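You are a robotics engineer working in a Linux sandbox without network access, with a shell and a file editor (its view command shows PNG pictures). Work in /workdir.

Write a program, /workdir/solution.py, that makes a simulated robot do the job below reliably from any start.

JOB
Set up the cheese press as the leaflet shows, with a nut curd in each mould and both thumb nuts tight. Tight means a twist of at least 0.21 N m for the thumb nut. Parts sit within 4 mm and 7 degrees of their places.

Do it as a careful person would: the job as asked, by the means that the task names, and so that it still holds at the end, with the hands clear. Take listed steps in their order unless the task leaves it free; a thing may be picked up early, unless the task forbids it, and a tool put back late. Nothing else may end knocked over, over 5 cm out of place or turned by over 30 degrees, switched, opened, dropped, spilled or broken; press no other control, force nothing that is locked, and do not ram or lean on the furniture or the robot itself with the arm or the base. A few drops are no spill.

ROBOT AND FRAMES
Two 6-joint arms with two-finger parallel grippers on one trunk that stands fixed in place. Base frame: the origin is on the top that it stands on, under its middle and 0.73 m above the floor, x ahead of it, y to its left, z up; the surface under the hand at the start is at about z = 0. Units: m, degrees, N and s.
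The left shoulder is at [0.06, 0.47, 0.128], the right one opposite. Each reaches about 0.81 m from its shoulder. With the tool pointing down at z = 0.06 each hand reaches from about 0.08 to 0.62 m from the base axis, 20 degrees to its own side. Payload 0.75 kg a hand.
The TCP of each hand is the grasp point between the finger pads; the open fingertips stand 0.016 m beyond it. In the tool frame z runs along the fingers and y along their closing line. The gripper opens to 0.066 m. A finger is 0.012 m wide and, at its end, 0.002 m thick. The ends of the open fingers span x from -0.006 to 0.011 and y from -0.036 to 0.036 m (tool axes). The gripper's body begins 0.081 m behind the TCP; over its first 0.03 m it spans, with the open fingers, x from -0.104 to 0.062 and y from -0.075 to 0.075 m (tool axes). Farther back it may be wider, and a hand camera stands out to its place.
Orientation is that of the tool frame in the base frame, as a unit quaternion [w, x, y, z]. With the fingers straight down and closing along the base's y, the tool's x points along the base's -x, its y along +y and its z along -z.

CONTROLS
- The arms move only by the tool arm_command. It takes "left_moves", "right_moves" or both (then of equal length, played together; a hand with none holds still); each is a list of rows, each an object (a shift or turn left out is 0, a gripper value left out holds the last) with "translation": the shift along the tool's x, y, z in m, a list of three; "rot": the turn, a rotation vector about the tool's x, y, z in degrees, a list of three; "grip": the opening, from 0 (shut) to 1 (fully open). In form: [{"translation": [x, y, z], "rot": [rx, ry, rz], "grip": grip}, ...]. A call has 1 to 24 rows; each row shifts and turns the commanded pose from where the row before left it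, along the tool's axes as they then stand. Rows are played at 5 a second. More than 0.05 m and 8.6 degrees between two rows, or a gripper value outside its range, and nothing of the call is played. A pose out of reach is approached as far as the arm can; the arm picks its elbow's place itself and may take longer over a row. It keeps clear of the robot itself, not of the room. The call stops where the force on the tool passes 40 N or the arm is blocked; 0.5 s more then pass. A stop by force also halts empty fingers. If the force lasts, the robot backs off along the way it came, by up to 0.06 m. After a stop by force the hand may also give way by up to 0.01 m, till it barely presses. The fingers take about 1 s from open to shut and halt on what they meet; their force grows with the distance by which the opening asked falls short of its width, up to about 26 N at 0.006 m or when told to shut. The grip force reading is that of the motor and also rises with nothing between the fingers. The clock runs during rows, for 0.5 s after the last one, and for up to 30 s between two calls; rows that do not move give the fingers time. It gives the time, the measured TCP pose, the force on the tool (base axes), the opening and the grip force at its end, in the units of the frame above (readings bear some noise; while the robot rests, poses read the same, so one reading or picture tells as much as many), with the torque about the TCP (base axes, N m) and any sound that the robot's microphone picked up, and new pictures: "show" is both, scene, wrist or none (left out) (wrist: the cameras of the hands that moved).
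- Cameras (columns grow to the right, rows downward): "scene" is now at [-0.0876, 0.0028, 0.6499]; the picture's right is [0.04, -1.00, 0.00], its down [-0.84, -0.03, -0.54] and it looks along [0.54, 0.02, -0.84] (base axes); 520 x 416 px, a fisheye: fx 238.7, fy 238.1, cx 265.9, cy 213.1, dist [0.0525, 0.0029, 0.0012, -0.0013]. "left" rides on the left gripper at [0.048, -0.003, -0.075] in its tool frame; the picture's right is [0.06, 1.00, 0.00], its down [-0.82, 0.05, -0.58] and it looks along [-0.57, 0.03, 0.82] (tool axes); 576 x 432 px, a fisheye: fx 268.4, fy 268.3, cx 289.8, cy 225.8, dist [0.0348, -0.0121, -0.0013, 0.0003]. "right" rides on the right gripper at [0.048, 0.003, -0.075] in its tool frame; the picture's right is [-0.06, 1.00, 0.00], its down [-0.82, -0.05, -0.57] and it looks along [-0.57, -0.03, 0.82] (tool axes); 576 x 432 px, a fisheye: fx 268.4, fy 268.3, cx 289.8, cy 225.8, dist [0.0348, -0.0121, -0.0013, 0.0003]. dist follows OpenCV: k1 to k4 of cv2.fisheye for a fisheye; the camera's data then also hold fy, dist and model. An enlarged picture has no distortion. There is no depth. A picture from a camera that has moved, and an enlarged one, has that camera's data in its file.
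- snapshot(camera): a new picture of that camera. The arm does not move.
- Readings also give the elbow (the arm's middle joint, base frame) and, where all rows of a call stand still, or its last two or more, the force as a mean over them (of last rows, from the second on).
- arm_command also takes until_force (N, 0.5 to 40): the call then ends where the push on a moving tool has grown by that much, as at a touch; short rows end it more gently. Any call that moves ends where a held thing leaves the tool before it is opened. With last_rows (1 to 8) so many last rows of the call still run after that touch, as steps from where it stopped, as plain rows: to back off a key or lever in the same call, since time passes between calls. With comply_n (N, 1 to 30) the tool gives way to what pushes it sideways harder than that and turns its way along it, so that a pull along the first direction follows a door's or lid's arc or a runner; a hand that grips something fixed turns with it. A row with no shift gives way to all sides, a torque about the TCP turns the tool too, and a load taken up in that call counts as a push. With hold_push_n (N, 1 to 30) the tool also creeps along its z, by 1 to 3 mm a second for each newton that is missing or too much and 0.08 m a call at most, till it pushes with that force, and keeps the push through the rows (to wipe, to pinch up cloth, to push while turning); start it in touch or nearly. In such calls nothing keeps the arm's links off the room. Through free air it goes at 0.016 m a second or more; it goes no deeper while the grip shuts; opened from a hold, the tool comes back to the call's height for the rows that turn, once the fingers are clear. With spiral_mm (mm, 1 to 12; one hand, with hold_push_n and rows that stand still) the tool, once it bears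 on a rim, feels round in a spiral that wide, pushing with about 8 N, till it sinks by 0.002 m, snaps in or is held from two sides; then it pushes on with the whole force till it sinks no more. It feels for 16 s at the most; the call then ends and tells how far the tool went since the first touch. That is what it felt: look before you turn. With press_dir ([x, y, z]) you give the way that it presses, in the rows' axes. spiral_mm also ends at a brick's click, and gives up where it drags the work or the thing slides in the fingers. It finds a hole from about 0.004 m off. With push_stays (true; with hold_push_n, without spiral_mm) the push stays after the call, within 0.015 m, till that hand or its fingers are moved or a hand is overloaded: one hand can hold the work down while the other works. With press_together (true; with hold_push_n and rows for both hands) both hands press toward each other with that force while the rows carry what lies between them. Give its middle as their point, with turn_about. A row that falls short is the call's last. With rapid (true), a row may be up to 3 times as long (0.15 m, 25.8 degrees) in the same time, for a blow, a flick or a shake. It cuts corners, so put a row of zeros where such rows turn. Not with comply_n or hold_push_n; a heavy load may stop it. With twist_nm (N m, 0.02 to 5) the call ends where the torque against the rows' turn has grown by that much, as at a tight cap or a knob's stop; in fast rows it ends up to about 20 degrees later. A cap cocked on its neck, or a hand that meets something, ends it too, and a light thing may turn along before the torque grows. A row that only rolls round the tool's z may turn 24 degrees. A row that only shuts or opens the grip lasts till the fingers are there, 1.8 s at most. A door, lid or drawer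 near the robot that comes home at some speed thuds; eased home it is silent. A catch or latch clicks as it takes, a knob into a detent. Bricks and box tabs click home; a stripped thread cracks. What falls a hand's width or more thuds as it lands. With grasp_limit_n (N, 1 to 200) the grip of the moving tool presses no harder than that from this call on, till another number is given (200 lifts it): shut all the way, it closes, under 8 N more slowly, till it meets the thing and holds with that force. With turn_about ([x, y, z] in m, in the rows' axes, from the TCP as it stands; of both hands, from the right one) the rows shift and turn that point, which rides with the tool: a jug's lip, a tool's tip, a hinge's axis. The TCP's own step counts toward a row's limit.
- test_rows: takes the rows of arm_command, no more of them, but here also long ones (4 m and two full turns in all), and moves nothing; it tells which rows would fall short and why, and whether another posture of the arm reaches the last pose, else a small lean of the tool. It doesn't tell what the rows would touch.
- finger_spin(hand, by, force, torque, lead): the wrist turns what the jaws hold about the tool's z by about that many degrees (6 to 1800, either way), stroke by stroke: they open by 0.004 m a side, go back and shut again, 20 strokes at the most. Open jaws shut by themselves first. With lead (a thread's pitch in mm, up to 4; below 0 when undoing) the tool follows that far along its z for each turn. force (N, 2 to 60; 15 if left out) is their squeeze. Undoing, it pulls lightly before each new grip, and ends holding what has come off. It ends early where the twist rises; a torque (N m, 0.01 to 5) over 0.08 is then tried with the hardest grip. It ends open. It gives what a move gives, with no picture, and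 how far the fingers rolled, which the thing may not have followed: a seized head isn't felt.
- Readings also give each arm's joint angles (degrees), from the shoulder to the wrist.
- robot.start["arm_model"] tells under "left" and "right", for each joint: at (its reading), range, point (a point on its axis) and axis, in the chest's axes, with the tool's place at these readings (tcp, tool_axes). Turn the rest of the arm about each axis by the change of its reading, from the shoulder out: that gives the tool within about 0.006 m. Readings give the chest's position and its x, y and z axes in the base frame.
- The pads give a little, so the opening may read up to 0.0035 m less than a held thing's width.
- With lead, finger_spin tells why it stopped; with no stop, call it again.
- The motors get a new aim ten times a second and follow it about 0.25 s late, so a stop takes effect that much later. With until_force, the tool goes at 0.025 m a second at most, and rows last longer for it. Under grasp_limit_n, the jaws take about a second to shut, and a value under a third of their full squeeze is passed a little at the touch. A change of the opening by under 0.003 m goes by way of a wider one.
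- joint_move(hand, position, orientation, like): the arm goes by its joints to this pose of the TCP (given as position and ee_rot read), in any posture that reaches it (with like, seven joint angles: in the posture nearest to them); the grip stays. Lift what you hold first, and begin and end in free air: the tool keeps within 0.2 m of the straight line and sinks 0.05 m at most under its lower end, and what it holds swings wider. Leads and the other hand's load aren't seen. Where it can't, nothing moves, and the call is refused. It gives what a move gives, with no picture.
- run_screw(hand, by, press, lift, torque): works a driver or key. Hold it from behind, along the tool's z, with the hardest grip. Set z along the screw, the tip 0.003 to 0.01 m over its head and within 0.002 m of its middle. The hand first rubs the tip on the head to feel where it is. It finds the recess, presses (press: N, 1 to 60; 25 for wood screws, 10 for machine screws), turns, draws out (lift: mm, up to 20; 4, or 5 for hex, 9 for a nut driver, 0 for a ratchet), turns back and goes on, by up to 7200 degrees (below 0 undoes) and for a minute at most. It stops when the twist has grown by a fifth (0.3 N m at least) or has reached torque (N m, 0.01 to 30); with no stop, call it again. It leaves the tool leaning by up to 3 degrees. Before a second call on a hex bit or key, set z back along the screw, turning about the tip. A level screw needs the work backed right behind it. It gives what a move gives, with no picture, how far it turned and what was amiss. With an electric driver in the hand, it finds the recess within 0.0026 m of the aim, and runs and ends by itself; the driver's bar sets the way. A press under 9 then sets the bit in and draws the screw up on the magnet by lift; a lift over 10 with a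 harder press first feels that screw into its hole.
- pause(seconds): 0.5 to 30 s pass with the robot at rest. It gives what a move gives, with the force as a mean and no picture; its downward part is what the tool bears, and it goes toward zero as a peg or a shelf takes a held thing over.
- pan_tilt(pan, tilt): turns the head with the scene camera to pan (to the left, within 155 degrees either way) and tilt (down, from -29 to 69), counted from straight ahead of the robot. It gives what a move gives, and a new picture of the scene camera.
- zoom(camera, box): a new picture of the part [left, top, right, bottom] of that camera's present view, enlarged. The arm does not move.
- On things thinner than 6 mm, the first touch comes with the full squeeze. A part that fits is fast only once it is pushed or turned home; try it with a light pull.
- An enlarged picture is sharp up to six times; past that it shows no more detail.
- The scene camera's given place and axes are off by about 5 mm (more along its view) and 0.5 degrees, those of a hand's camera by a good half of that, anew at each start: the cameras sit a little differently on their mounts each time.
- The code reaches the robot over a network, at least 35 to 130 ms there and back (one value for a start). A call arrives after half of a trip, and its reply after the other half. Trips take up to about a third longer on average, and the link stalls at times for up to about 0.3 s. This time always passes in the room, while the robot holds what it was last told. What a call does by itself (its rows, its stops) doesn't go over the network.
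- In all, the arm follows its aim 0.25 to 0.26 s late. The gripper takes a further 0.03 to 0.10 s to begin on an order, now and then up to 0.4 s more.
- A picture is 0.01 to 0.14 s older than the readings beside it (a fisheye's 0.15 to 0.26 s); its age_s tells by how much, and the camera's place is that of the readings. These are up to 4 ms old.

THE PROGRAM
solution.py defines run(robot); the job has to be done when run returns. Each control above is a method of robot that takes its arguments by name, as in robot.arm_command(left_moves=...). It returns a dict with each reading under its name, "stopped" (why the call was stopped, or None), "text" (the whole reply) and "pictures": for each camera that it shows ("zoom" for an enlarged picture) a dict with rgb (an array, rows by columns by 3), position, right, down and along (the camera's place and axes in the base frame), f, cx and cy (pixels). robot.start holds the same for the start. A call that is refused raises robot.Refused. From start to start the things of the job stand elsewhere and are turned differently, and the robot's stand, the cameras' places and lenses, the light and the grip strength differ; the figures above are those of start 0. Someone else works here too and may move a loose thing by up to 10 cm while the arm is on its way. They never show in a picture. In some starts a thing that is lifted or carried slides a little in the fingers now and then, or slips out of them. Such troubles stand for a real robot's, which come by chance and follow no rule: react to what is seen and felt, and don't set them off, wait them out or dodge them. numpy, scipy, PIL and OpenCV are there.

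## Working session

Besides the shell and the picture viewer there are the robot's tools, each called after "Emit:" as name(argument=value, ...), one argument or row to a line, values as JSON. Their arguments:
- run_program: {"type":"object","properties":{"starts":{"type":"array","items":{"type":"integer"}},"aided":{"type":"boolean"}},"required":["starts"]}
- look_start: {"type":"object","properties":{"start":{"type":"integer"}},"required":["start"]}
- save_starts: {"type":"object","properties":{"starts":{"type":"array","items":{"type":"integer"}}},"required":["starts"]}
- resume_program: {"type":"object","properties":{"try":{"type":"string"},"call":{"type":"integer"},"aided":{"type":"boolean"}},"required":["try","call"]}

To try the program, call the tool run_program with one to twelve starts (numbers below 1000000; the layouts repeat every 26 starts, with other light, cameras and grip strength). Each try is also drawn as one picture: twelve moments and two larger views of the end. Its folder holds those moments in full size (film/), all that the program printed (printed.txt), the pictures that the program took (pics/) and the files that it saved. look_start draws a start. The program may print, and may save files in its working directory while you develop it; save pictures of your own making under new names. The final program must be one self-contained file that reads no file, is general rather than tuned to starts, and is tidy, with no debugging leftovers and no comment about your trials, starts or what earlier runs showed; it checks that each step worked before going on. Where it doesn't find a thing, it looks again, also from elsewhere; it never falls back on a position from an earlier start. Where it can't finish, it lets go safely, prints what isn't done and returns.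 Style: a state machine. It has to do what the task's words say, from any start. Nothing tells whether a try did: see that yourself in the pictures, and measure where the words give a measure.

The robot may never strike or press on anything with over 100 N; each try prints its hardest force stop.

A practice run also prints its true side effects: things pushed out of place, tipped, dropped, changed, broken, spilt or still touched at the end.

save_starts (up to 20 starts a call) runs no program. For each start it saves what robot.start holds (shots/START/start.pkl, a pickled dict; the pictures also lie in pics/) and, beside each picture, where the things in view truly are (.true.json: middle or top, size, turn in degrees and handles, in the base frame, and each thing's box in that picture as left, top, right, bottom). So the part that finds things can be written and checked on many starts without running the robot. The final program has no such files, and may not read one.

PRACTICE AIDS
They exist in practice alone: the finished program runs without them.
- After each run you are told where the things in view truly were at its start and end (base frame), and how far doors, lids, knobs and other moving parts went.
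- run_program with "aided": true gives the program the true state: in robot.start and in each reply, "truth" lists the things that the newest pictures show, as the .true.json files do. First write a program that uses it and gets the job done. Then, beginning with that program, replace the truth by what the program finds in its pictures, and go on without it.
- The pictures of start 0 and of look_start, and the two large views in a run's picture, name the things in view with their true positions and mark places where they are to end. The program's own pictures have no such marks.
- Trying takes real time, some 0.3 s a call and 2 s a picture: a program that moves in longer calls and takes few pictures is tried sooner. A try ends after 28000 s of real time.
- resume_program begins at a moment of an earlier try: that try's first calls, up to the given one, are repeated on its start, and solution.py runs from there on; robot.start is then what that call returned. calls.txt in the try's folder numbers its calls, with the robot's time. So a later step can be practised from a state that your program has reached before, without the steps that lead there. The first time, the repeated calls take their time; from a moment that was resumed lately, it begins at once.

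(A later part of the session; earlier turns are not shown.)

```bash
cd /workdir && cat src/3_vision.py src/4_table.py
```

```text
# ---------------------------------------------------------------- pictures

def tone(kind, colours):
    return None


class View:
    """A picture with the lens and the pose of its camera; `usable` masks the pixels to trust."""

    def __init__(self, picture, camera=None):
        self.camera, self.image = camera, np.float32(picture["rgb"])
        axes = np.array([picture["right"], picture["down"], picture["along"]]).T
        self.pose = self.given = frame(Rotation.from_matrix(axes).as_matrix(), picture["position"])
        self.focal = np.array([picture["f"], picture.get("fy", picture["f"])])
        self.centre = np.array([picture["cx"], picture["cy"]])
        self.size = np.array(self.image.shape[1::-1])
        self.usable = np.ones(self.image.shape[:2], np.uint8)
        self.angles = np.radians(np.linspace(0, 85, 851))
        self.radii = np.tan(self.angles)
        if picture.get("model") == "fisheye":
            self.radii = self.angles * np.polyval([*picture["dist"][::-1], 1], self.angles ** 2)
            rows, columns = np.indices(self.usable.shape)
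            self.usable[np.hypot(columns - self.centre[0], rows - self.centre[1]) > 0.48 * self.size[0]] = 0

    @property
    def eye(self):
        return self.pose[:3, 3]

    def project(self, points):
        local = moved(inverse(self.pose), points)
        radius = np.interp(np.arctan2(norm(local[..., :2]), local[..., 2]), self.angles, self.radii)
        return self.centre + self.focal * unit(local[..., :2]) * radius[..., None]

    def rays(self, pixels):
        flat = (np.asarray(pixels) - self.centre) / self.focal
        angle = np.interp(norm(flat), self.radii, self.angles)[..., None]
        return np.concatenate([unit(flat) * np.sin(angle), np.cos(angle)], -1) @ self.pose[:3, :3].T

    def on_level(self, pixels, height):
        rays = self.rays(pixels)
        return self.eye + rays * ((height - self.eye[2]) / np.minimum(rays[..., 2:], -1e-3))

    def shows(self, pixels):
        inside = np.all((pixels > 2) & (pixels < self.size - 3), axis=-1)
        index = np.int32(np.clip(pixels + 0.5, 0, self.size - 1))
        return inside & (self.usable[index[..., 1], index[..., 0]] > 0)

    def zoom(self, robot, point, times=6):
        """A new, enlarged picture round a point, from this view's camera as it stands."""
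        half = int(self.size[0] / times / 2)
        middle = np.int32(np.clip(self.project(point), half, self.size - half))
        box = [*(middle - half).tolist(), *(middle + half).tolist()]
        view = View(robot.zoom(camera=self.camera, box=box)["pictures"]["zoom"])
        view.pose = self.pose @ inverse(self.given) @ view.given
        return view

    def colours(self, pixels):
        pixels = np.float32(pixels)
        return cv2.remap(self.image, pixels, None, cv2.INTER_LINEAR, borderMode=cv2.BORDER_REPLICATE)


# ---------------------------------------------------------------- fitting shapes to pictures

class Probes:
    """Points on the visible edges of things, each with the picture's edges found across it."""

    PEAKS = 5

    def __init__(self, view, things, others, pivot, spread, spacing):
        edges = [thing.edges(view.eye) for thing in things]
        owner = np.concatenate([np.full(len(e), i) for i, e in enumerate(edges)])
        edges = np.vstack(edges)
        pixels = view.project(edges[:, :3])
        along = view.project(edges[:, :3] + edges[:, 3:6] / 2) - view.project(edges[:, :3] - edges[:, 3:6] / 2)
        keep = view.shows(pixels)
        keep &= np.diff(np.cumsum(norm(along) * keep) // spacing, prepend=0) > 0
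        for thing in [*things, *others]:
            keep[keep] = ~thing.blocks(view.eye, edges[keep, :3])
        edges, pixels, along = edges[keep], pixels[keep], unit(along[keep])
        points = edges[:, :3]
        normals = along[:, ::-1] * [1, -1]
        slope = np.stack([((view.project(points + axis * 1e-4) - pixels) * normals).sum(1) / 1e-4
                          for axis in (X, Y, Z)], 1)
        sign = np.where((slope * edges[:, 6:]).sum(1) < 0, -1, 1)[:, None]
        slope = slope * sign
        self.view, self.points, self.pixels, self.normals, self.owner = view, points, pixels, normals * sign, owner[keep]
        self.outline = norm(edges[:, 6:]) > 0
        self.slopes = np.hstack([slope, np.radians(np.cross(points - pivot, slope))]) @ spread
        self.offsets = self.strengths = np.zeros((0, self.PEAKS))
        if len(points):
            self.search(view, things, along)

    def search(self, view, things, along):
        reach = int(np.clip(3 * np.percentile(norm(self.slopes), 80) + 4, 7, 60))
        steps = np.arange(-reach, reach + 1.0)
        lines = self.pixels[:, None] + steps[:, None] * self.normals[:, None]
        colours = np.mean([view.colours(lines + s * along[:, None]) for s in (-1.5, 0, 1.5)], axis=0)
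        mean = ndimage.gaussian_filter1d(colours, 1.0, axis=1)
        change = ndimage.gaussian_filter1d(colours, 0.8, axis=1, order=1)
        shade = (change * unit(mean + 1)).sum(2)
        hue = np.sqrt(np.maximum((change ** 2).sum(2) - shade ** 2, 0))
        contrast = np.hypot(shade, 3 * hue)
        left, middle, right = contrast[:, :-2], contrast[:, 1:-1], contrast[:, 2:]
        sharp = (contrast - 0.7 * ndimage.grey_opening(contrast, size=(1, 7))) / (norm(mean) + 40)
        strength = (sharp ** 2 / (sharp ** 2 + 0.025 ** 2) * view.shows(lines))[:, 1:-1]
        strength *= (middle > left) & (middle >= right)
        for index, thing in enumerate(things):
            rows = (self.owner == index) & self.outline
            likeness = tone(thing.kind, mean[rows])
            if likeness is not None:
                likeness = np.pad(likeness, ((0, 0), (2, 2)), mode="edge")
                strength[rows] *= 0.25 + 0.75 * ramp(likeness[:, :-6] - likeness[:, 6:], 0, 0.6)
        offset = steps[1:-1] + 0.5 * (left - right) / np.minimum(left - 2 * middle + right, -1e-6)
        best = np.argsort(-strength, axis=1)[:, :self.PEAKS]
        self.offsets = np.clip(np.take_along_axis(offset, best, 1), -99, 99)
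        self.strengths = np.take_along_axis(strength, best, 1)


def leeway(shift, tilt, axes=np.eye(3)):
    """How far a pose may be off: shifts (mm) along and turns about the given axes."""
    sizes = np.r_[np.ones(3) * shift * MM, np.ones(3) * tilt]
    return np.kron(np.eye(2), axes[:3, :3]) * sizes


class Fit:
    """The rigid motion that lays the edges of `things` onto those in the views.

    `spread` (see leeway) says how far they may be off, turning about `pivot`; `others` may hide
    them. `support` is the share of their edges that was found, `variance` what is left of the spread.
    """

    def __init__(self, views, things, spread, pivot, others=(), starts=40, spacing=5):
        random = np.random.default_rng(0)
        state = np.zeros(6)
        for share, count in ((1, starts), (0.25, starts // 4), (0.05, 1)):
            motion = self.motion_of(spread @ state, pivot)
            placed = [thing.at(motion @ thing.pose) for thing in things]
            self.probes = [Probes(v, placed, others, moved(motion, pivot), spread * share, spacing) for v in views]
            slopes, offsets, strengths = (np.vstack([getattr(p, name) for p in self.probes])
                                          for name in ("slopes", "offsets", "strengths"))
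            self.count = len(slopes)
            if self.count < 8:
                self.motion, self.support, self.variance, self.strain = np.eye(4), 0.0, spread @ spread.T, 0.0
                return
            trials = random.normal(size=(max(count, 1), 6)) * share
            trials[0] = 0
            step, found, stiffness = self.settle(slopes / share, offsets, strengths, state, trials,
                                                 max(1.5, 0.6 * np.median(norm(slopes))))
            state = state + step
        self.motion = self.motion_of(spread @ state, pivot)
        self.found = found
        self.support = float(found.mean())
        self.variance = spread @ np.linalg.inv(stiffness) @ spread.T
        self.strain = float(norm(state))

    def move_cameras(self, views):
        """Takes the things to be where the map has them, and the cameras to be off."""
        for view in views:
            view.pose = inverse(self.motion) @ view.pose

    @staticmethod
    def motion_of(change, pivot):
        return shifted(about(turn(change[3:]), pivot), change[:3])

    @staticmethod
    def settle(slopes, offsets, strengths, state, trials, widest):
        """Draws each trial toward the nearest edges, ever more narrowly, and keeps the best."""
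        products = (slopes[:, :, None] * slopes[:, None]).reshape(-1, 36)
        for width in [*np.geomspace(widest, 0.7, 8), 0.7, 0.7]:
            gaps = offsets - (trials @ slopes.T)[..., None]
            near = strengths * np.exp(-0.5 * np.minimum((gaps / width) ** 2, 50))
            pull = near / (near.sum(2, keepdims=True) + 0.2) / (2 * width ** 2)
            stiffness = (pull.sum(2) @ products).reshape(-1, 6, 6) + np.eye(6)
            force = (pull * gaps).sum(2) @ slopes - state - trials
            trials = trials + np.linalg.solve(stiffness, force[..., None])[..., 0]
        found = (strengths * np.exp(-0.5 * np.minimum(gaps ** 2, 50))).max(2)
        best = np.argmax(found.sum(1) - ((state + trials) ** 2).sum(1))
        return trials[best], found[best], stiffness[best]


# ---------------------------------------------------------------- the map of the table

class Table:
    """What is known of the room: board, press base, leaflet, the loose parts and the seated ones."""

    def __init__(self, robot):
        self.robot = robot
        self.board = self.base = self.leaflet = None
        self.loose, self.seated = [], {}

    @property
    def press(self):
        return [self.base, *self.seated.values()]

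    @property
    def things(self):
        return [self.board, *self.press, *self.loose]

    def beyond(self, thing, points):
        """How far points lie outside the outline of the board or the base; below zero inside it."""
        gaps = np.abs(moved(inverse(thing.pose), points)[..., :2]) - thing.shapes[0].half[:2]
        return norm(np.maximum(gaps, 0)) + np.minimum(gaps.max(-1), 0)

    def ground(self, points, margin=0.0):
        height = BOARD_TOP * (self.beyond(self.board, points) < margin)
        plate = points[..., 2] - moved(inverse(self.base.pose), points)[..., 2] + PLATE * MM
        return np.where(self.beyond(self.base, points) < margin, plate, height)

    def obstacles(self, without=()):
        trunk = Tube(60, 0, 400).skin()
        skins = [thing.skin() for thing in [*self.press, *self.loose] if thing not in without]
        return np.vstack([trunk, self.leaflet, *skins])

    def seat(self, step):
        """The pose at which a part belongs; what goes over a disc or into a mould follows that."""
        kind, end = step
        place = np.array([end * PARTS[kind].x, 0, PARTS[kind].seat]) * MM
        guide = self.seated.get((PARTS[kind].guide, end))
        if guide:
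            place[:2] = moved(inverse(self.base.pose), guide.foot)[:2]
        return self.base.pose @ frame(place=place)
```

```bash
cd /workdir && cat src/5_arm.py src/6_plan.py
```

```text
# ---------------------------------------------------------------- the arms

UPPER_ARM, FOREARM, HAND, CRANK = 0.3059, 0.3, 0.1997, 11.24
WIDEST = 66 * MM
DOWN = np.diag([-1.0, 1.0, -1.0])
JOINT_LIMITS = np.array([(-150, -65, 21, -85, 20, -165), (150, 67, 157, 85, 121, 165)])


class Setback(Exception):
    """A step did not work; the message says what was seen or felt."""


class Arm:
    """One arm: its kinematics, the errors of its readings, its moves and its camera.

    `read` is the tool's pose as the motors tell it, `tool` where it truly is on the map, `aim` the
    commanded joint angles, and `held` the part between the fingers, with its pose in the tool frame.
    """

    def __init__(self, robot, side):
        self.robot, self.side = robot, side
        self.shoulder = np.add(robot.start["arm_model"][side]["point"][1], robot.start["chest position"])
        self.errors, self.variance = np.zeros(24), np.eye(24)
        self.held = self.mount = None
        self.take_in(robot.start)
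        self.aim = self.goal = self.seen_at = self.joints

    def take_in(self, reply):
        w, x, y, z = reply[self.side + "_ee_rot"]
        self.read = frame(Rotation.from_quat([x, y, z, w]).as_matrix(), reply[self.side + "_position"])
        self.joints = self.joints_of(self.read)
        self.opening = reply[self.side + "_width"]
        self.reply = reply

    # Kinematics

    def joints_of(self, pose):
        wrist = moved(pose, -HAND * Z) - self.shoulder
        bend = np.arccos(np.clip((wrist @ wrist - UPPER_ARM ** 2 - FOREARM ** 2) / (2 * UPPER_ARM * FOREARM), -1, 1))
        lift = np.arctan2(norm(wrist[:2]), wrist[2]) - np.arctan2(FOREARM * np.sin(bend), UPPER_ARM + FOREARM * np.cos(bend))
        waist, lift, bend = heading(wrist), np.degrees(lift), np.degrees(bend)
        rest = (turn(Z * waist) @ turn(Y * (lift + bend))).T @ pose[:3, :3]
        return np.array([waist, lift - CRANK, bend + CRANK, heading(rest[:, 2]), angle_between(Z, rest[:, 2]),
                         heading(rest[2] * [-1, 1, 1])])

    def links(self, joints):
        """The tool's pose, and each joint's axis and a point on it."""
        waist = turn(Z * joints[0])
        forearm = waist @ turn(Y * (joints[1] + joints[2]))
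        hand = forearm @ turn(Z * joints[3]) @ turn(Y * joints[4])
        elbow = self.shoulder + UPPER_ARM * waist @ turn(Y * (joints[1] + CRANK)) @ Z
        wrist = elbow + FOREARM * forearm @ Z
        return (frame(hand @ turn(Z * joints[5]), wrist + HAND * hand @ Z),
                np.array([Z, waist @ Y, waist @ Y, forearm @ Z, hand @ Y, hand @ Z]),
                np.array([self.shoulder, self.shoulder, elbow, wrist, wrist, wrist]))

    def pose_of(self, joints):
        return self.links(joints)[0]

    def spare(self, pose):
        """How far the joints stay from their limits at a true pose; below zero it is out of reach."""
        joints = self.joints_of(self.read_for(pose))
        return min((joints - JOINT_LIMITS[0]).min(), (JOINT_LIMITS[1] - joints).min())

    # The errors of the readings: an offset of each joint, of the tool and of the map, and a rest
    # that holds near the posture of the last picture. A Kalman filter learns them.

    def nearness(self, joints):
        return np.exp(-(norm((joints - self.seen_at) * [1, 1, 1, 1, 1, 0.4]) / 40) ** 2)

    def effects(self, read):
        joints = self.joints_of(read)
        _, axes, points = self.links(joints)
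        by_joints = np.hstack([np.radians(np.cross(axes, read[:3, 3] - points)), axes]).T
        return np.hstack([by_joints * [0.8, 0.6, 0.8, 2.5, 2, 2.5], leeway(0.7, 0.3, read), leeway(2.5, 0.3),
                          leeway(0.8, 0.25) * self.nearness(joints)])

    def true_of(self, read):
        error = self.effects(read) @ self.errors
        return frame(turn(error[3:]) @ read[:3, :3], read[:3, 3] + error[:3])

    def read_for(self, pose):
        read = pose
        for _ in range(3):
            error = self.effects(read) @ self.errors
            read = frame(turn(-error[3:]) @ pose[:3, :3], pose[:3, 3] - error[:3])
        return read

    @property
    def tool(self):
        return self.true_of(self.read)

    @property
    def load(self):
        """The held part where it is on the map, in a list that is empty if there is none."""
        return [self.held.at(self.tool @ self.held.pose)] if self.held else []

    # The camera

    def picture(self):
        view = View(self.robot.snapshot(camera=self.side)["pictures"][self.side], self.side)
        if self.mount is None:
            fingers = Thing("fingers", self.read, [finger_edges(self.opening)])
            fit = Fit([view], [fingers], leeway(3, 0.1), view.eye)
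            if fit.support < 0.6:
                raise Setback(f"the {self.side} camera does not show its fingers clearly")
            self.mount = inverse(fit.motion @ self.read) @ view.pose
        view.pose = self.tool @ self.mount
        mask_fingers(view, self.tool, self.opening)
        return view

    def look(self, things):
        """Takes a picture and learns from the known things in it where the hand truly is."""
        view = self.picture()
        fading = np.r_[np.ones(18), np.full(6, 0.9 * self.nearness(self.joints))]
        self.errors, self.seen_at = self.errors * fading, self.joints
        self.variance = self.variance * np.outer(fading, fading) + np.diag(1 - fading ** 2)
        effects = self.effects(self.read)
        expected = effects @ self.variance @ effects.T
        view.pose, place = self.tool @ self.mount, self.tool[:3, 3]
        fit = Fit([view], things, 1.5 * np.linalg.cholesky(expected), place, self.load, starts=60, spacing=7)
        view.support = fit.support
        if fit.support > 0.35:
            change = np.r_[moved(fit.motion, place) - place, turn_vector(fit.motion)]
            gain = self.variance @ effects.T @ np.linalg.inv(expected + 9 * fit.variance)
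            self.errors = self.errors - gain @ change
            self.variance = self.variance - gain @ effects @ self.variance
            view.pose = self.tool @ self.mount
        return view

    # Moves. `goal` holds the joint angles last asked for. Coming down, the arm rests near its aim;
    # on the way up, friction holds the shoulder and the elbow back, so their aim has to lead.

    def lead(self, joints):
        return np.array([0, -0.6 - 3.2 * norm((self.pose_of(joints)[:3, 3] - self.shoulder)[:2]), -0.6, 0, 0, 0])

    def command(self, rows, **options):
        self.take_in(self.robot.arm_command(**{self.side + "_moves": rows}, **options))
        if self.reply["stopped"] or "out of reach" in self.reply["text"]:
            self.aim = self.goal = self.joints
            raise Setback(f"the {self.side} arm stopped: {self.reply['stopped'] or 'out of reach'}")

    def play(self, aims):
        rows = []
        for aim in aims:
            change = inverse(self.pose_of(self.aim)) @ self.pose_of(aim)
            count = 1 + int(max(norm(change[:3, 3]) / 0.048, norm(turn_vector(change)) / 8.4))
            shift, spin = change[:3, 3] / count, turn_vector(change) / count
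            rows += [{"translation": (turn(-spin * i) @ shift).tolist(), "rot": spin.tolist()} for i in range(count)]
            self.aim = aim
        rows.append({})
        for first in range(0, len(rows), 24):
            self.command(rows[first:first + 24])

    def line(self, poses, pace):
        path = []
        for end in map(self.read_for, poses):
            start = self.pose_of(self.goal)
            shift, spin = end[:3, 3] - start[:3, 3], turn_vector(end @ inverse(start))
            count = 1 + int(max(norm(shift), norm(spin) * 3.2 * MM) / pace)
            path += [self.joints_of(frame(turn(spin * share) @ start[:3, :3], start[:3, 3] + shift * share))
                     for share in np.arange(1, count + 1) / count]
            self.goal = path[-1]
        return path

    def go(self, up=(), down=(), pace=25 * MM):
        """Moves in straight lines, first up and across through some true poses, then down through others."""
        self.play([joints + self.lead(joints) for joints in self.line(up, pace)] + self.line(down, pace / 2))

    def accept(self, share=1.0):
        """After a descent in free air: lets the next move make up for a share of what this one missed."""
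        self.aim = self.goal = self.goal + share * (self.joints - self.goal)

    def creep(self, pose):
        self.go(down=[pose], pace=8 * MM)
        self.accept(0.55)

    def grip(self, opening, **options):
        self.command([{"grip": float(np.clip(opening / WIDEST, 0, 1))}, {}], **options)


# ---------------------------------------------------------------- planning

PAD = np.array([3, 0, 13]) * MM  # where the fingertips bear, in the tool frame
HOVER = 45 * MM
STAGING_COST = 5
Stance = namedtuple("Stance", "cost tool")
Plan = namedtuple("Plan", "cost arm part hold step spot")
NO_STANCE, NO_PLAN = Stance(np.inf, None), Plan(np.inf, *[None] * 5)


def cheapest(options, default):
    return min([default, *options], key=lambda option: option.cost)


def gape(kind):
    """The opening with which the fingers come to a part or leave it."""
    return min(WIDEST, (PARTS[kind].width + 16) * MM)


def holds(kind):
    """The ways to hold a part, as their cost and its pose in the tool frame, the best first."""
    pitches = (0, 15, 30) if kind == "bar" else (0, 15, 30, 45, 58)
    offsets = (0, 25, 50, 75) if kind == "bar" else (0,)
    ways = []
    for pitch, offset in {(a * p, b * o) for p in pitches for o in offsets for a in (-1, 1) for b in (-1, 1)}:
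        tool = frame(DOWN @ turn(Y * pitch), np.array([offset, 0, PARTS[kind].grip]) * MM) @ frame(place=-PAD)
        ways.append((abs(pitch) / 8 + (pitch / 12) ** 2 + (offset / 25) ** 2, inverse(tool)))
    return sorted(ways, key=lambda way: way[0])


def clearance(tool, boxes, points):
    points = moved(inverse(tool), points[norm(points - moved(tool, -0.08 * Z)) < 0.24])[:, None]
    return norm(np.maximum(0, np.maximum(boxes[:, 0] - points, points - boxes[:, 1]))).min(initial=1)


def upward(tool):
    """The direction nearest to straight up in which the fingers slide along a part."""
    return unit(Z - tool[2, 1] * tool[:3, 1])


def within_reach(arm, tool):
    """The pose, leaned outward or inward about its place as far as it takes to reach it."""
    across = np.cross(unit((tool[:3, 3] - arm.shoulder) * [1, 1, 0]), Z)
    for lean in sorted(range(-39, 60, 3), key=abs):
        leaned = about(turn(across * lean), tool[:3, 3]) @ tool
        if arm.spare(leaned) >= 0:
            return leaned
    raise Setback(f"the way is out of the {arm.side} arm's reach")


def stance(table, arm, part, hold, rise, without=()):
    """The best pose of the tool on a part, from which it can go up by `rise` without turning."""
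    obstacles, boxes = table.obstacles(without), gripper_boxes(gape(part.kind))
    corners = np.array([list(itertools.product(*box.T)) for box in boxes]).reshape(-1, 3)
    best = NO_STANCE
    ways_up = [part] if part.kind == "follower" else [part, part.flipped()]
    for way_up, yaw in itertools.product(ways_up, range(0, 360, 180 if part.kind == "bar" else 10)):
        tool = way_up.pose @ frame(turn(Z * yaw)) @ inverse(hold)
        if tool[2, 2] > -0.45 or abs(tool[2, 1]) > 0.5:
            continue
        way = [shifted(tool, upward(tool) * height) for height in np.linspace(0, rise, 4)]
        spare = min(arm.spare(way[0]), arm.spare(way[-1]))
        low = moved(tool, corners)
        if spare < 0 or (low[:, 2] - table.ground(low, 2 * MM)).min() < -1.5 * MM:
            continue
        near = obstacles[obstacles[:, 2] > low[:, 2].min() + MM]
        gap = min(clearance(pose, boxes, near) for pose in way) / MM
        if gap > 2:
            outlook = tool[:3, 0] @ (table.board.foot - tool[:3, 3])
            cost = ((max(0, 12 - gap) / 2.2) ** 2 + (max(0, 8 - spare) / 5) ** 2 + 4 * abs(tool[2, 1]) + 2 * outlook
                    + (arm.joints_of(tool)[5] / 150) ** 2)
            best = cheapest([Stance(cost, tool)], best)
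    return best


def seating(table, arm, step, hold):
    """The stance in which a held part is let go on the press."""
    kind, end = step
    if kind == "nut" and angle_between(-Z, hold[:3, 2]) > 8:
        return NO_STANCE
    level = PARTS[kind].seat
    if kind == "nut":
        level = ROD_TOP - 4
    if kind == "curd":
        tips = moved(inverse(hold), np.array([(-2, 0, 16), (9, 0, 16)]) * MM)
        level = max(level, PARTS[kind].entry + 3 - tips[:, 2].min() / MM)
    part = Thing(kind, table.seat(step) @ frame(place=(level - PARTS[kind].seat) * MM * Z))
    below = [thing for (_, other), thing in table.seated.items() if end * other >= 0]
    return stance(table, arm, part, hold, (PARTS[kind].entry + 14 - level) * MM, below)


def picking(table, arm, part, hold, gone=None):
    return stance(table, arm, part, hold, HOVER, [part, gone])


def direct_plan(table, arms, parts, steps, gone=None, limit=np.inf):
    """A plan to take one of the parts straight to its seat."""
    best = NO_PLAN
    for (cost, hold), arm in itertools.product(holds(parts[0].kind), arms):
        if cost - 1 > min(best.cost, limit):
            break
        pick, part = min(((picking(table, arm, p, hold, gone).cost, p) for p in parts), key=lambda pair: pair[0])
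        if cost + pick - 0.5 < best.cost:
            place, step = min((seating(table, arm, s, hold).cost, s) for s in steps)
            best = cheapest([Plan(cost + pick + place, arm, part, hold, step, None)], best)
    return best


def free_spots(table, part, arms):
    """Flat, free places for a part that the given arms can get to, the handiest first."""
    outline = part.at(np.eye(4)).skin() * [1, 1, 0]
    outline = np.unique(outline.round(4), axis=0)
    others = cKDTree(table.obstacles([part])[:, :2])
    grid = np.mgrid[0.12:0.48:0.015, -0.33:0.331:0.015, 0:1].reshape(3, -1).T + table.board.foot * Y
    reach = np.max([norm((grid - arm.shoulder)[:, :2]) for arm in arms], axis=0)
    spots = []
    for yaw in range(0, 180, 15 if part.kind == "bar" else 180):
        points = grid[:, None] + outline @ turn(Z * yaw).T
        edge = table.beyond(table.board, points)
        on_board, on_table = edge.max(1) < -2 * MM, edge.min(1) > 12 * MM
        gap = others.query(points[..., :2], distance_upper_bound=0.06)[0].min(1)
        cost = 40 * np.maximum(np.abs(reach - 0.4) - 0.08, 0) + 80 * np.maximum(0.045 - gap, 0) + on_table
        spots += [(cost[i], frame(turn(Z * yaw), grid[i] + Z * BOARD_TOP * on_board[i]))
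                  for i in np.flatnonzero((on_board | on_table) & (gap > 12 * MM) & (edge.max(1) < 0.1))]
    chosen = []
    for _, pose in sorted(spots, key=lambda spot: spot[0]):
        if len(chosen) < 6 and all(norm((pose - other)[:3, 3]) > 0.025 for other in chosen):
            chosen.append(pose)
    return [part.at(pose) for pose in chosen]


def staged_plan(table, arms, parts, steps):
    """A plan to set a part down on a free spot, from where either arm can take it to the press."""
    best = NO_PLAN
    takers = [arm for arm in arms if any(seating(table, arm, step, holds(step[0])[0][1]).cost < 20 for step in steps)]
    for part, arm in itertools.product(parts, arms):
        picks = ((cost + picking(table, arm, part, hold).cost, hold) for cost, hold in holds(part.kind))
        picks = list(itertools.islice((pick for pick in picks if pick[0] < best.cost), 2))
        for spot in free_spots(table, part, [arm] if arm in takers else arms) if picks else []:
            for cost, hold in picks:
                cost += picking(table, arm, spot, hold, part).cost
                if cost + 1 < best.cost:
                    cost += direct_plan(table, arms, [spot], steps, part, best.cost - cost).cost
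                    best = cheapest([Plan(cost, arm, part, hold, None, spot)], best)
    return best._replace(cost=best.cost + STAGING_COST)


def route(table, arm, end):
    """Poses from the tool's present one to `end`: up, across just clear of everything, and down."""
    first, last = arm.joints, arm.joints_of(arm.read_for(end))
    count = 2 + int(np.abs((last - first) / [3.5, 3.5, 5, 6, 6, 7.5]).max())
    poses = [arm.true_of(arm.pose_of(joints)) for joints in np.linspace(first, last, count)]
    boxes, obstacles = gripper_boxes(arm.opening), table.obstacles()
    if arm.held:
        boxes = np.vstack([boxes, [(arm.held.skin().min(0), arm.held.skin().max(0))]])
    heights = np.array([pose[2, 3] for pose in poses])
    for index, pose in list(enumerate(poses))[1:-1]:
        while clearance(shifted(pose, (heights[index] - pose[2, 3]) * Z), boxes, obstacles) < 18 * MM and heights[index] < 0.3:
            heights[index] += 10 * MM
    heights = ndimage.maximum_filter1d(heights, 3)
    heights = np.minimum(np.maximum.accumulate(heights), np.maximum.accumulate(heights[::-1])[::-1])
    poses = [poses[0], *(shifted(pose, (height - pose[2, 3]) * Z) for pose, height in zip(poses, heights)), end]
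    way = []
    for start, stop in zip(poses, poses[1:]):
        count = 1 + int(abs(stop[2, 3] - start[2, 3]) / 0.024)
        way += [within_reach(arm, shifted(stop, (start - stop)[:3, 3] * left / count)) for left in range(count)[::-1]]
    return way[:-count], way[-count:]
```

```bash
cd /workdir && cat src/7_job.py; cat build.py; cat exp/aid.py exp/nut.py exp/trace.py
```

```text
# ---------------------------------------------------------------- the job

class Job:
    """The state machine. Each state is a method that returns the next one; a Setback leads to `recover`."""

    def __init__(self, robot):
        self.robot, self.table = robot, Table(robot)
        self.arms = [Arm(robot, side) for side in ("left", "right")]
        self.plan, self.setbacks, self.attempts = NO_PLAN, Counter(), 0
        self.goal = self.seat = self.spotter = None
        self.best_support = 0.0

    @property
    def arm(self):
        return self.plan.arm

    @property
    def kind(self):
        return self.plan.part.kind

    @property
    def open_steps(self):
        return [step for step in STEPS if step not in self.table.seated]

    def run(self):
        state = self.begin
        while state:
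            try:
                state = state()
            except (Setback, self.robot.Refused) as setback:
                print(f"{state.__name__}: {setback}")
                self.setbacks[len(self.open_steps)] += 1
                state = self.recover if max(self.setbacks.values()) < 4 else None

    # The states

    def begin(self):
        for arm in self.arms:
            arm.go([frame(DOWN, arm.tool[:3, 3] * [1, 1, 0] + 0.27 * Z), self.rest_pose(arm)])
        self.table.survey()
        for arm in self.arms:
            arm.look(self.table.things)
        return self.choose

    def survey(self):
        for arm in self.arms:
            if norm((arm.tool - self.rest_pose(arm))[:3, 3]) > 0.03:
                arm.go(*route(self.table, arm, self.rest_pose(arm)))
                arm.grip(WIDEST)
        self.table.survey()
        return self.choose

    def choose(self):
        if not self.open_steps:
            return None
        kind = self.open_steps[0][0]
        steps = [step for step in self.open_steps if step[0] == kind]
        parts = [part for part in self.table.loose if part.kind == kind]
        if not parts:
            raise Setback(f"no {kind} is to be seen")
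        self.plan = direct_plan(self.table, self.arms, parts, steps)
        if self.plan.cost > STAGING_COST + 1:
            self.plan = cheapest([staged_plan(self.table, self.arms, parts, steps)], self.plan)
        if self.plan.cost == np.inf:
            raise Setback(f"there is no way to take the {kind} to the press")
        return self.reach

    def reach(self):
        arm, part = self.arm, self.plan.part
        self.goal = picking(self.table, arm, part, self.plan.hold).tool
        up = upward(self.goal)
        arm.grip(gape(self.kind))
        self.travel(shifted(self.goal, up * HOVER))
        clear = ((part.skin() - moved(self.goal, PAD)) @ up).max() + 9 * MM
        for _ in range(14):
            self.find_part()
            off = (arm.tool - self.goal)[:3, 3]
            height, aside = off @ up, norm(off - up * (off @ up))
            if height < 1.2 * MM and aside < 3 * MM:
                return self.grasp
            if height > clear + 6 * MM:
                height = clear + 3 * MM
            elif aside > 2.5 * MM:
                height = max(height - MM, 0)
            else:
                height = max(0.3 * height - 1.5 * MM, 0)
            arm.creep(shifted(self.goal, up * height))
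        raise Setback(f"the fingers do not come down round the {self.kind}")

    def grasp(self):
        arm, part = self.arm, self.plan.part
        arm.grip(0, grasp_limit_n=12 if self.kind == "curd" else 200)
        arm.held = part.at(inverse(self.goal) @ part.pose)
        if arm.held.axis[2] > 0:
            arm.held = arm.held.flipped()
        arm.held.pose[:3, 3] += (inverse(arm.tool) @ self.goal)[:3, 3] * [1, 0, 1]
        self.table.loose.remove(part)
        self.check_grip()
        arm.go([shifted(self.goal, upward(self.goal) * 30 * MM)], pace=12 * MM)
        self.best_support, self.attempts = 0.0, 0
        self.find_load(arm.look(self.table.things), 2)
        return self.carry

    def carry(self):
        arm, (_, _, _, _, step, spot) = self.arm, self.plan
        self.goal = (seating(self.table, arm, step, arm.held.pose) if step else picking(self.table, arm, spot, arm.held.pose)).tool
        if self.goal is None:
            raise Setback(f"the {self.kind} sits badly in the fingers")
        self.seat = self.table.seat(step) if step else spot.pose
        self.travel(self.at_height(self.entry + 16 * MM))
        return self.align

    def align(self):
        """Creeps down to just over the entry, steering by the pictures; starts anew if it ends up off."""
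        arm = self.arm
        play = PARTS[self.kind].play * MM if self.plan.step else 4 * MM
        for round_ in range(5):
            self.measure()
            for _ in range(12):
                if self.height < self.entry + 3 * MM:
                    break
                arm.creep(self.at_height(max(self.height - 3.5 * MM, self.entry + 1.5 * MM)))
                self.check_grip()
            self.measure()
            if self.miss < play * (1 + round_ / 4):
                return self.lower
            self.back_off()
        raise Setback(f"the {self.kind} cannot be steered over its place")

    def lower(self):
        arm, start, top = self.arm, self.arm.true_of(self.arm.pose_of(self.arm.goal)), self.height
        end = self.height_at(self.goal)
        depth = lag = 0.0
        while self.height > end + 0.5 * MM and lag < (3 * MM if self.height < end + 2 * MM else 7 * MM):
            depth += np.clip((min(self.height - end, self.entry - self.height)) / 2, 2 * MM, 8 * MM)
            arm.go(down=[shifted(start, -depth * self.seat[:3, 2])], pace=8 * MM)
            lag = max(depth - (top - self.height), 0)
            self.check_grip()
        if self.height < end + 2.5 * MM:
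            return self.tighten if self.kind == "nut" and self.plan.step else self.release
        self.back_off()
        self.attempts += 1
        if self.attempts > 6:
            raise Setback(f"the {self.kind} does not go down into its place")
        return self.align

    def tighten(self):
        return self.release

    def release(self):
        arm, step = self.arm, self.plan.step
        part = arm.load[0].at(self.seat)
        arm.held = None
        arm.grip(gape(self.kind))
        tool = arm.tool
        arm.go([within_reach(arm, shifted(tool, upward(tool) * rise)) for rise in (20 * MM, 40 * MM)], pace=10 * MM)
        if step:
            self.table.seated[step] = part
            view = arm.look(self.table.things)
            Fit([view], [self.table.base], leeway(0.7, 0.2), part.foot, self.table.press, starts=6).move_cameras([view])
            fit = Fit([view], [part], leeway([1, 1, 0.3], 0.3), part.middle, self.table.press, starts=10)
            part.pose = fit.motion @ part.pose
        else:
            self.table.loose.append(part)
        return self.survey

    def recover(self):
        return None

    # Their helpers

    @staticmethod
    def rest_pose(arm):
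        """Beside the board, out of the scene camera's way, with the hand's camera on the press."""
        side = np.sign(arm.shoulder[1])
        return frame(turn(Z * -90 * side) @ DOWN @ turn(Y * -22), (0.31, 0.38 * side, 0.25))

    def travel(self, pose):
        up, down = route(self.table, self.arm, within_reach(self.arm, shifted(pose, 12 * MM * Z)))
        self.arm.go(up, [*down, within_reach(self.arm, pose)])
        self.arm.accept(0.7)

    def back_off(self):
        above = [within_reach(self.arm, self.at_height(self.entry + rise)) for rise in (22 * MM, 14 * MM)]
        self.arm.go(above[:1], above[1:], pace=8 * MM)
        self.arm.accept(0.5)

    @property
    def entry(self):
        return (PARTS[self.kind].entry - PARTS[self.kind].seat) * MM if self.plan.step else 0.0

    def height_at(self, tool):
        return moved(inverse(self.seat) @ tool, self.arm.held.foot)[2]

    @property
    def height(self):
        """How far the held part is above its seat."""
        return self.height_at(self.arm.tool)

    def at_height(self, height):
        """The pose of the tool that has the held part square over its seat."""
        yaw = heading((inverse(self.seat) @ self.goal @ self.arm.held.pose)[:3, 0])
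        yaw = 180 * round(yaw / 180) if self.kind == "bar" else yaw
        return self.seat @ frame(turn(Z * yaw), Z * height) @ inverse(self.arm.held.pose)

    @property
    def miss(self):
        """How far the held part's hole or middle is from where it has to come down."""
        points = np.outer((-1, 1), X) * (ROD_X * MM if self.kind == "bar" else 0)
        wanted = self.at_height(self.height) @ self.arm.held.pose
        return norm((moved(self.arm.load[0].pose, points) - moved(wanted, points))[:, :2]).max()

    def check_grip(self):
        if not -5 < self.arm.opening / MM - PARTS[self.kind].width < 2:
            raise Setback(f"the fingers stand {self.arm.opening / MM:.0f} mm apart, which is not the {self.kind}'s width")

    def find_part(self):
        part, view = self.plan.part, self.arm.look(self.table.things)
        flat = part.axis[2] > 0.995
        spread = leeway([1.5, 1.5, 0.3], [0.2, 0.2, 1]) if flat else leeway([1.5, 1.5, 0.6], 1.5)
        fit = Fit([view], [part], spread, part.middle, self.table.things, starts=10)
        if fit.support < 0.3:
            raise Setback(f"the {part.kind} is no longer where it was")
        part.pose, self.goal = fit.motion @ part.pose, fit.motion @ self.goal

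    def find_load(self, view, doubt=1):
        """Measures how the part sits in the fingers; looks more widely if it seems to have slid."""
        arm, pad = self.arm, moved(self.arm.tool, PAD)
        fit = Fit([view], arm.load, doubt * leeway([0.7, 0.4, 0.4], [0.4, 1.2, 0.5], arm.tool), pad, starts=16)
        if fit.support < max(0.85 * self.best_support, 0.5):
            wide = Fit([view], arm.load, leeway([4, 0.5, 4], [1, 10, 1], arm.tool), pad, starts=150)
            fit = wide if wide.support > fit.support + 0.08 else fit
        if fit.support < 0.25:
            raise Setback(f"the {self.kind} is not seen in the fingers")
        self.best_support = max(self.best_support, fit.support)
        arm.held.pose = inverse(arm.tool) @ fit.motion @ arm.load[0].pose

    def measure(self):
        arm, table = self.arm, self.table
        view = arm.look(table.things)
        self.find_load(view)
        if self.plan.step and self.kind == "bar":
            self.measure_from_aside()
        elif self.plan.step:
            fit = Fit([view], table.press, leeway(0.6, 0.15), arm.load[0].foot, arm.load, starts=6)
            self.seat = fit.motion @ table.seat(self.plan.step)

    def measure_from_aside(self):
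        """The bar hides the press from its own hand, so the head and the other hand watch its ends."""
        arm, table = self.arm, self.table
        tips = moved(table.base.pose, np.array([(-ROD_X, 0, ROD_TOP - 25), (ROD_X, 0, ROD_TOP - 25)]) * MM)
        other, = (a for a in self.arms if a is not arm)
        closeups = []
        for wide in (table.overview, other.look(table.things)):
            views = [wide.zoom(self.robot, tip) for tip in tips]
            Fit(views, table.press, leeway(0.7, 0.1), tips.mean(0), arm.load, starts=10).move_cameras(views)
            closeups += views
        fit = Fit(closeups, arm.load, leeway(2, 0.8), arm.load[0].middle, [table.base], starts=30)
        arm.held.pose = inverse(arm.tool) @ fit.motion @ arm.load[0].pose


def run(robot):
    Job(robot).run()
import sys,glob
src=''.join(open(f).read() for f in sorted(glob.glob('/workdir/src/[1-9]_*.py')))
src=src.rstrip('\n')+'\n'
for f in sys.argv[1:]: src+='\n\n'+open(f).read()
open('/workdir/solution.py','w').write(src)
compile(src,'solution.py','exec')
print(len(src.splitlines()),'lines')
def truth_things(T):
    out=[]
    bd=[t for t in T if 'board' in t['name']]
    for t in T:
        k=t['name'].split()[-1]
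        if k not in SHAPES: continue
        R=turn(Z*t['yaw']); c=np.array(t['centre'])
        if t['tilt']>3 and bd:
            b=bd[0]; l=turn(Z*b['yaw']).T@(c-b['centre']); i=np.argmax(np.abs(l[:2])-[.36,.16]); o=turn(Z*b['yaw'])[:,i]*np.sign(l[i])
            R=turn(Z*heading(o))@turn(Y*t['tilt'])
        th=Thing(k,frame(R)); th.pose[:3,3]=c-R[:,2]*th.height/2; th.t=t; out.append(th)
    return out
def _survey(T):
    r=T.robot.pan_tilt(pan=0,tilt=57); tr=r['truth']
    if T.board is None:
        tr=[t for t in tr if 'board' not in t['name']]; W=truth_things(tr+[{'name':'board','centre':[.35,-.01,.005],'yaw':-90,'tilt':0}]); T.board=[w for w in W if w.kind=='board'][0]; T.base=[w for w in W if w.kind=='base'][0]
        T.leaflet=np.array([(.535+.72*z,y+T.board.foot[1],z) for z in np.arange(0,.27,.02) for y in np.arange(-.22,.23,.02)])
        T.overview=v=View(r['pictures']['scene'],'scene'); V=[v]+[v.zoom(T.robot,[.33,y,0],4) for y in(-.25,0,.25)]
        Fit(V,W,leeway(6,.6),v.eye,starts=10,spacing=10).move_cameras(V)
        for w in W:
            if w.kind in PARTS and T.beyond(T.base,w.foot)<0: T.seated[(w.kind,0 if w.kind=='bar' else int(np.sign(moved(inverse(T.base.pose),w.foot)[0])))]=w
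    W=truth_things(tr+[T.board.t]); T.loose=[]; on=[]
    for w in W:
        if w.kind=='base': on.append('base moved %s %s'%((w.foot-T.base.foot)*1000,w.t['yaw']))
        if w.kind not in PARTS: continue
        if T.beyond(T.base,w.foot)<0: on.append('%s %s %d'%(w.kind,moved(inverse(T.base.pose),w.foot)*1000,w.t['tilt']))
        else: T.loose.append(w)
    P('   truth',on[0],on[1:][-2:])
Table.survey=_survey
def _tighten(s):
    a=s.arm
    for k in range(6):
        r=s.robot.finger_spin(hand=a.side,by=1800,lead=1.5,torque=.25,force=15); a.take_in(r); P('spin',rel(s),a.opening,a.joints); a.picture(); s.table.overview.zoom(s.robot,a.load[0].foot)
    a.accept()
    return s.release
Job.tighten=_tighten
# ---- dev tracing
import pickle,time,sys,traceback,os
np.set_printoptions(precision=1,suppress=True,linewidth=200)
_F=None
def P(*a):
    global _F
    if _F is None: _F=open(globals().get('LOGNAME','log.txt'),'w')
    __builtins__['print'](*a,file=_F,flush=True) if isinstance(__builtins__,dict) else __builtins__.print(*a,file=_F,flush=True)
_print=print
def print(*a): P('!!',*a); _print(*a)
class Rec:
    def __init__(s,robot):
        s.r=robot; s.Refused=robot.Refused; s.start=robot.start; s.n=0; s.clock=0; s.f=open('rec.pkl','wb'); s.put('start',{},robot.start); Rec.me=s
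    def put(s,name,k,r):
        if isinstance(r,dict):
            s.clock=r.get('clock',s.clock)
            r=dict(r); r['pictures']={c:{**p,'rgb':cv2.imencode('.png',p['rgb'],[cv2.IMWRITE_PNG_COMPRESSION,1])[1]} for c,p in (r.get('pictures') or {}).items()}
        pickle.dump((name,k,r),s.f); s.f.flush()
    def __getattr__(s,name):
        def call(**k):
            s.n+=1
            try: r=getattr(s.r,name)(**k)
            except s.Refused as e: s.put(name,k,str(e)); raise
            s.put(name,k,r)
            extra=[l for l in r['text'].split('\n') if not l.startswith(('left_','right_','chest','head','clock','stops so','left joints','right joints'))]
            if name not in('snapshot','zoom','pan_tilt') and extra: P('      TEXT',s.n,name,extra)
            return r
        return call
def _wrap(cls,name,after=None,before=None):
    if not hasattr(cls,name): return
    f=getattr(cls,name)
    def g(s,*a,**k):
        if before: before(s,*a,**k)
        r=f(s,*a,**k)
        if after: after(s,r,*a,**k)
        return r
    g.__name__=name; setattr(cls,name,g)
FITS=[]
def _fit(s,r,views,things,spread,pivot,others=(),**k):
    s.tag='%s:%.2f/%d%s'%(things[0].kind if len(things)==1 else 'all' if things[0].kind=='board' else 'press',s.support,s.count,str((moved(s.motion,pivot)-pivot)*1000).replace(' ',',').replace(',,',',').replace('[,','['))
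    FITS.append(s.tag)
    if 'ONFIT' in globals(): ONFIT(s,views,things,others)
_wrap(Fit,'__init__',_fit)
def fits():
    t=' '.join(FITS[-7:]); FITS.clear(); return t
def rel(j):
    r=inverse(j.seat)@j.arm.load[0].pose
    return 'rel %s tilt %s%s'%(r[:3,3]*1000,np.degrees(r[:2,2]),' yaw %.2f'%(wrap(2*heading(r[:3,0]))/2) if j.kind=='bar' else '')
for _n in 'begin survey search choose reach grasp carry align lower tighten release recover give_up finish'.split():
    _wrap(Job,_n,before=lambda s,_n=_n:(FITS.clear(),P('[%d %.0fs] %s'%(Rec.me.n,Rec.me.clock,_n))))
_wrap(Job,'choose',lambda s,r:r==s.reach and P('== %s %s %s cost %.1f at %s tilt %.0f pitch %.0f x %.0f spot %s'%(s.kind,s.plan.step,s.arm.side,s.plan.cost,s.plan.part.foot*1000,angle_between(Z,s.plan.part.axis),angle_between(-Z,s.plan.hold[:3,2]),s.plan.hold[0,3]*1000,s.plan.spot and s.plan.spot.foot*1000)))
_wrap(Job,'find_part',lambda s,r:P('   part',Rec.me.n,'off',(inverse(s.goal)@s.arm.tool)[:3,3]*1000,fits()))
_wrap(Job,'grasp',lambda s,r:P('   held',Rec.me.n,'w %.1f'%(s.arm.opening*1000),s.arm.held.foot*1000,np.degrees(s.arm.held.axis[:2]),fits()))
_wrap(Job,'measure',lambda s,r:P('   meas',Rec.me.n,rel(s),'miss %.1f'%(s.miss*1000),'held',s.arm.held.foot*1000,fits()))
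_wrap(Job,'release',lambda s,r:P('   released',Rec.me.n,moved(inverse(s.table.base.pose),s.table.seated[s.plan.step].foot)*1000 if s.plan.step in s.table.seated else '',fits()))
def _cg(s,r):
    c=sys._getframe(2).f_code.co_name
    if c in('lower','align'): P('     ',c,rel(s),'F',s.arm.reply[s.arm.side+'_wrist_force'])
_wrap(Job,'check_grip',_cg)
_run=run
def run(robot):
    try: _run(robot if 'REPLAY' in globals() else Rec(robot))
    except Exception: P(traceback.format_exc()); raise
```

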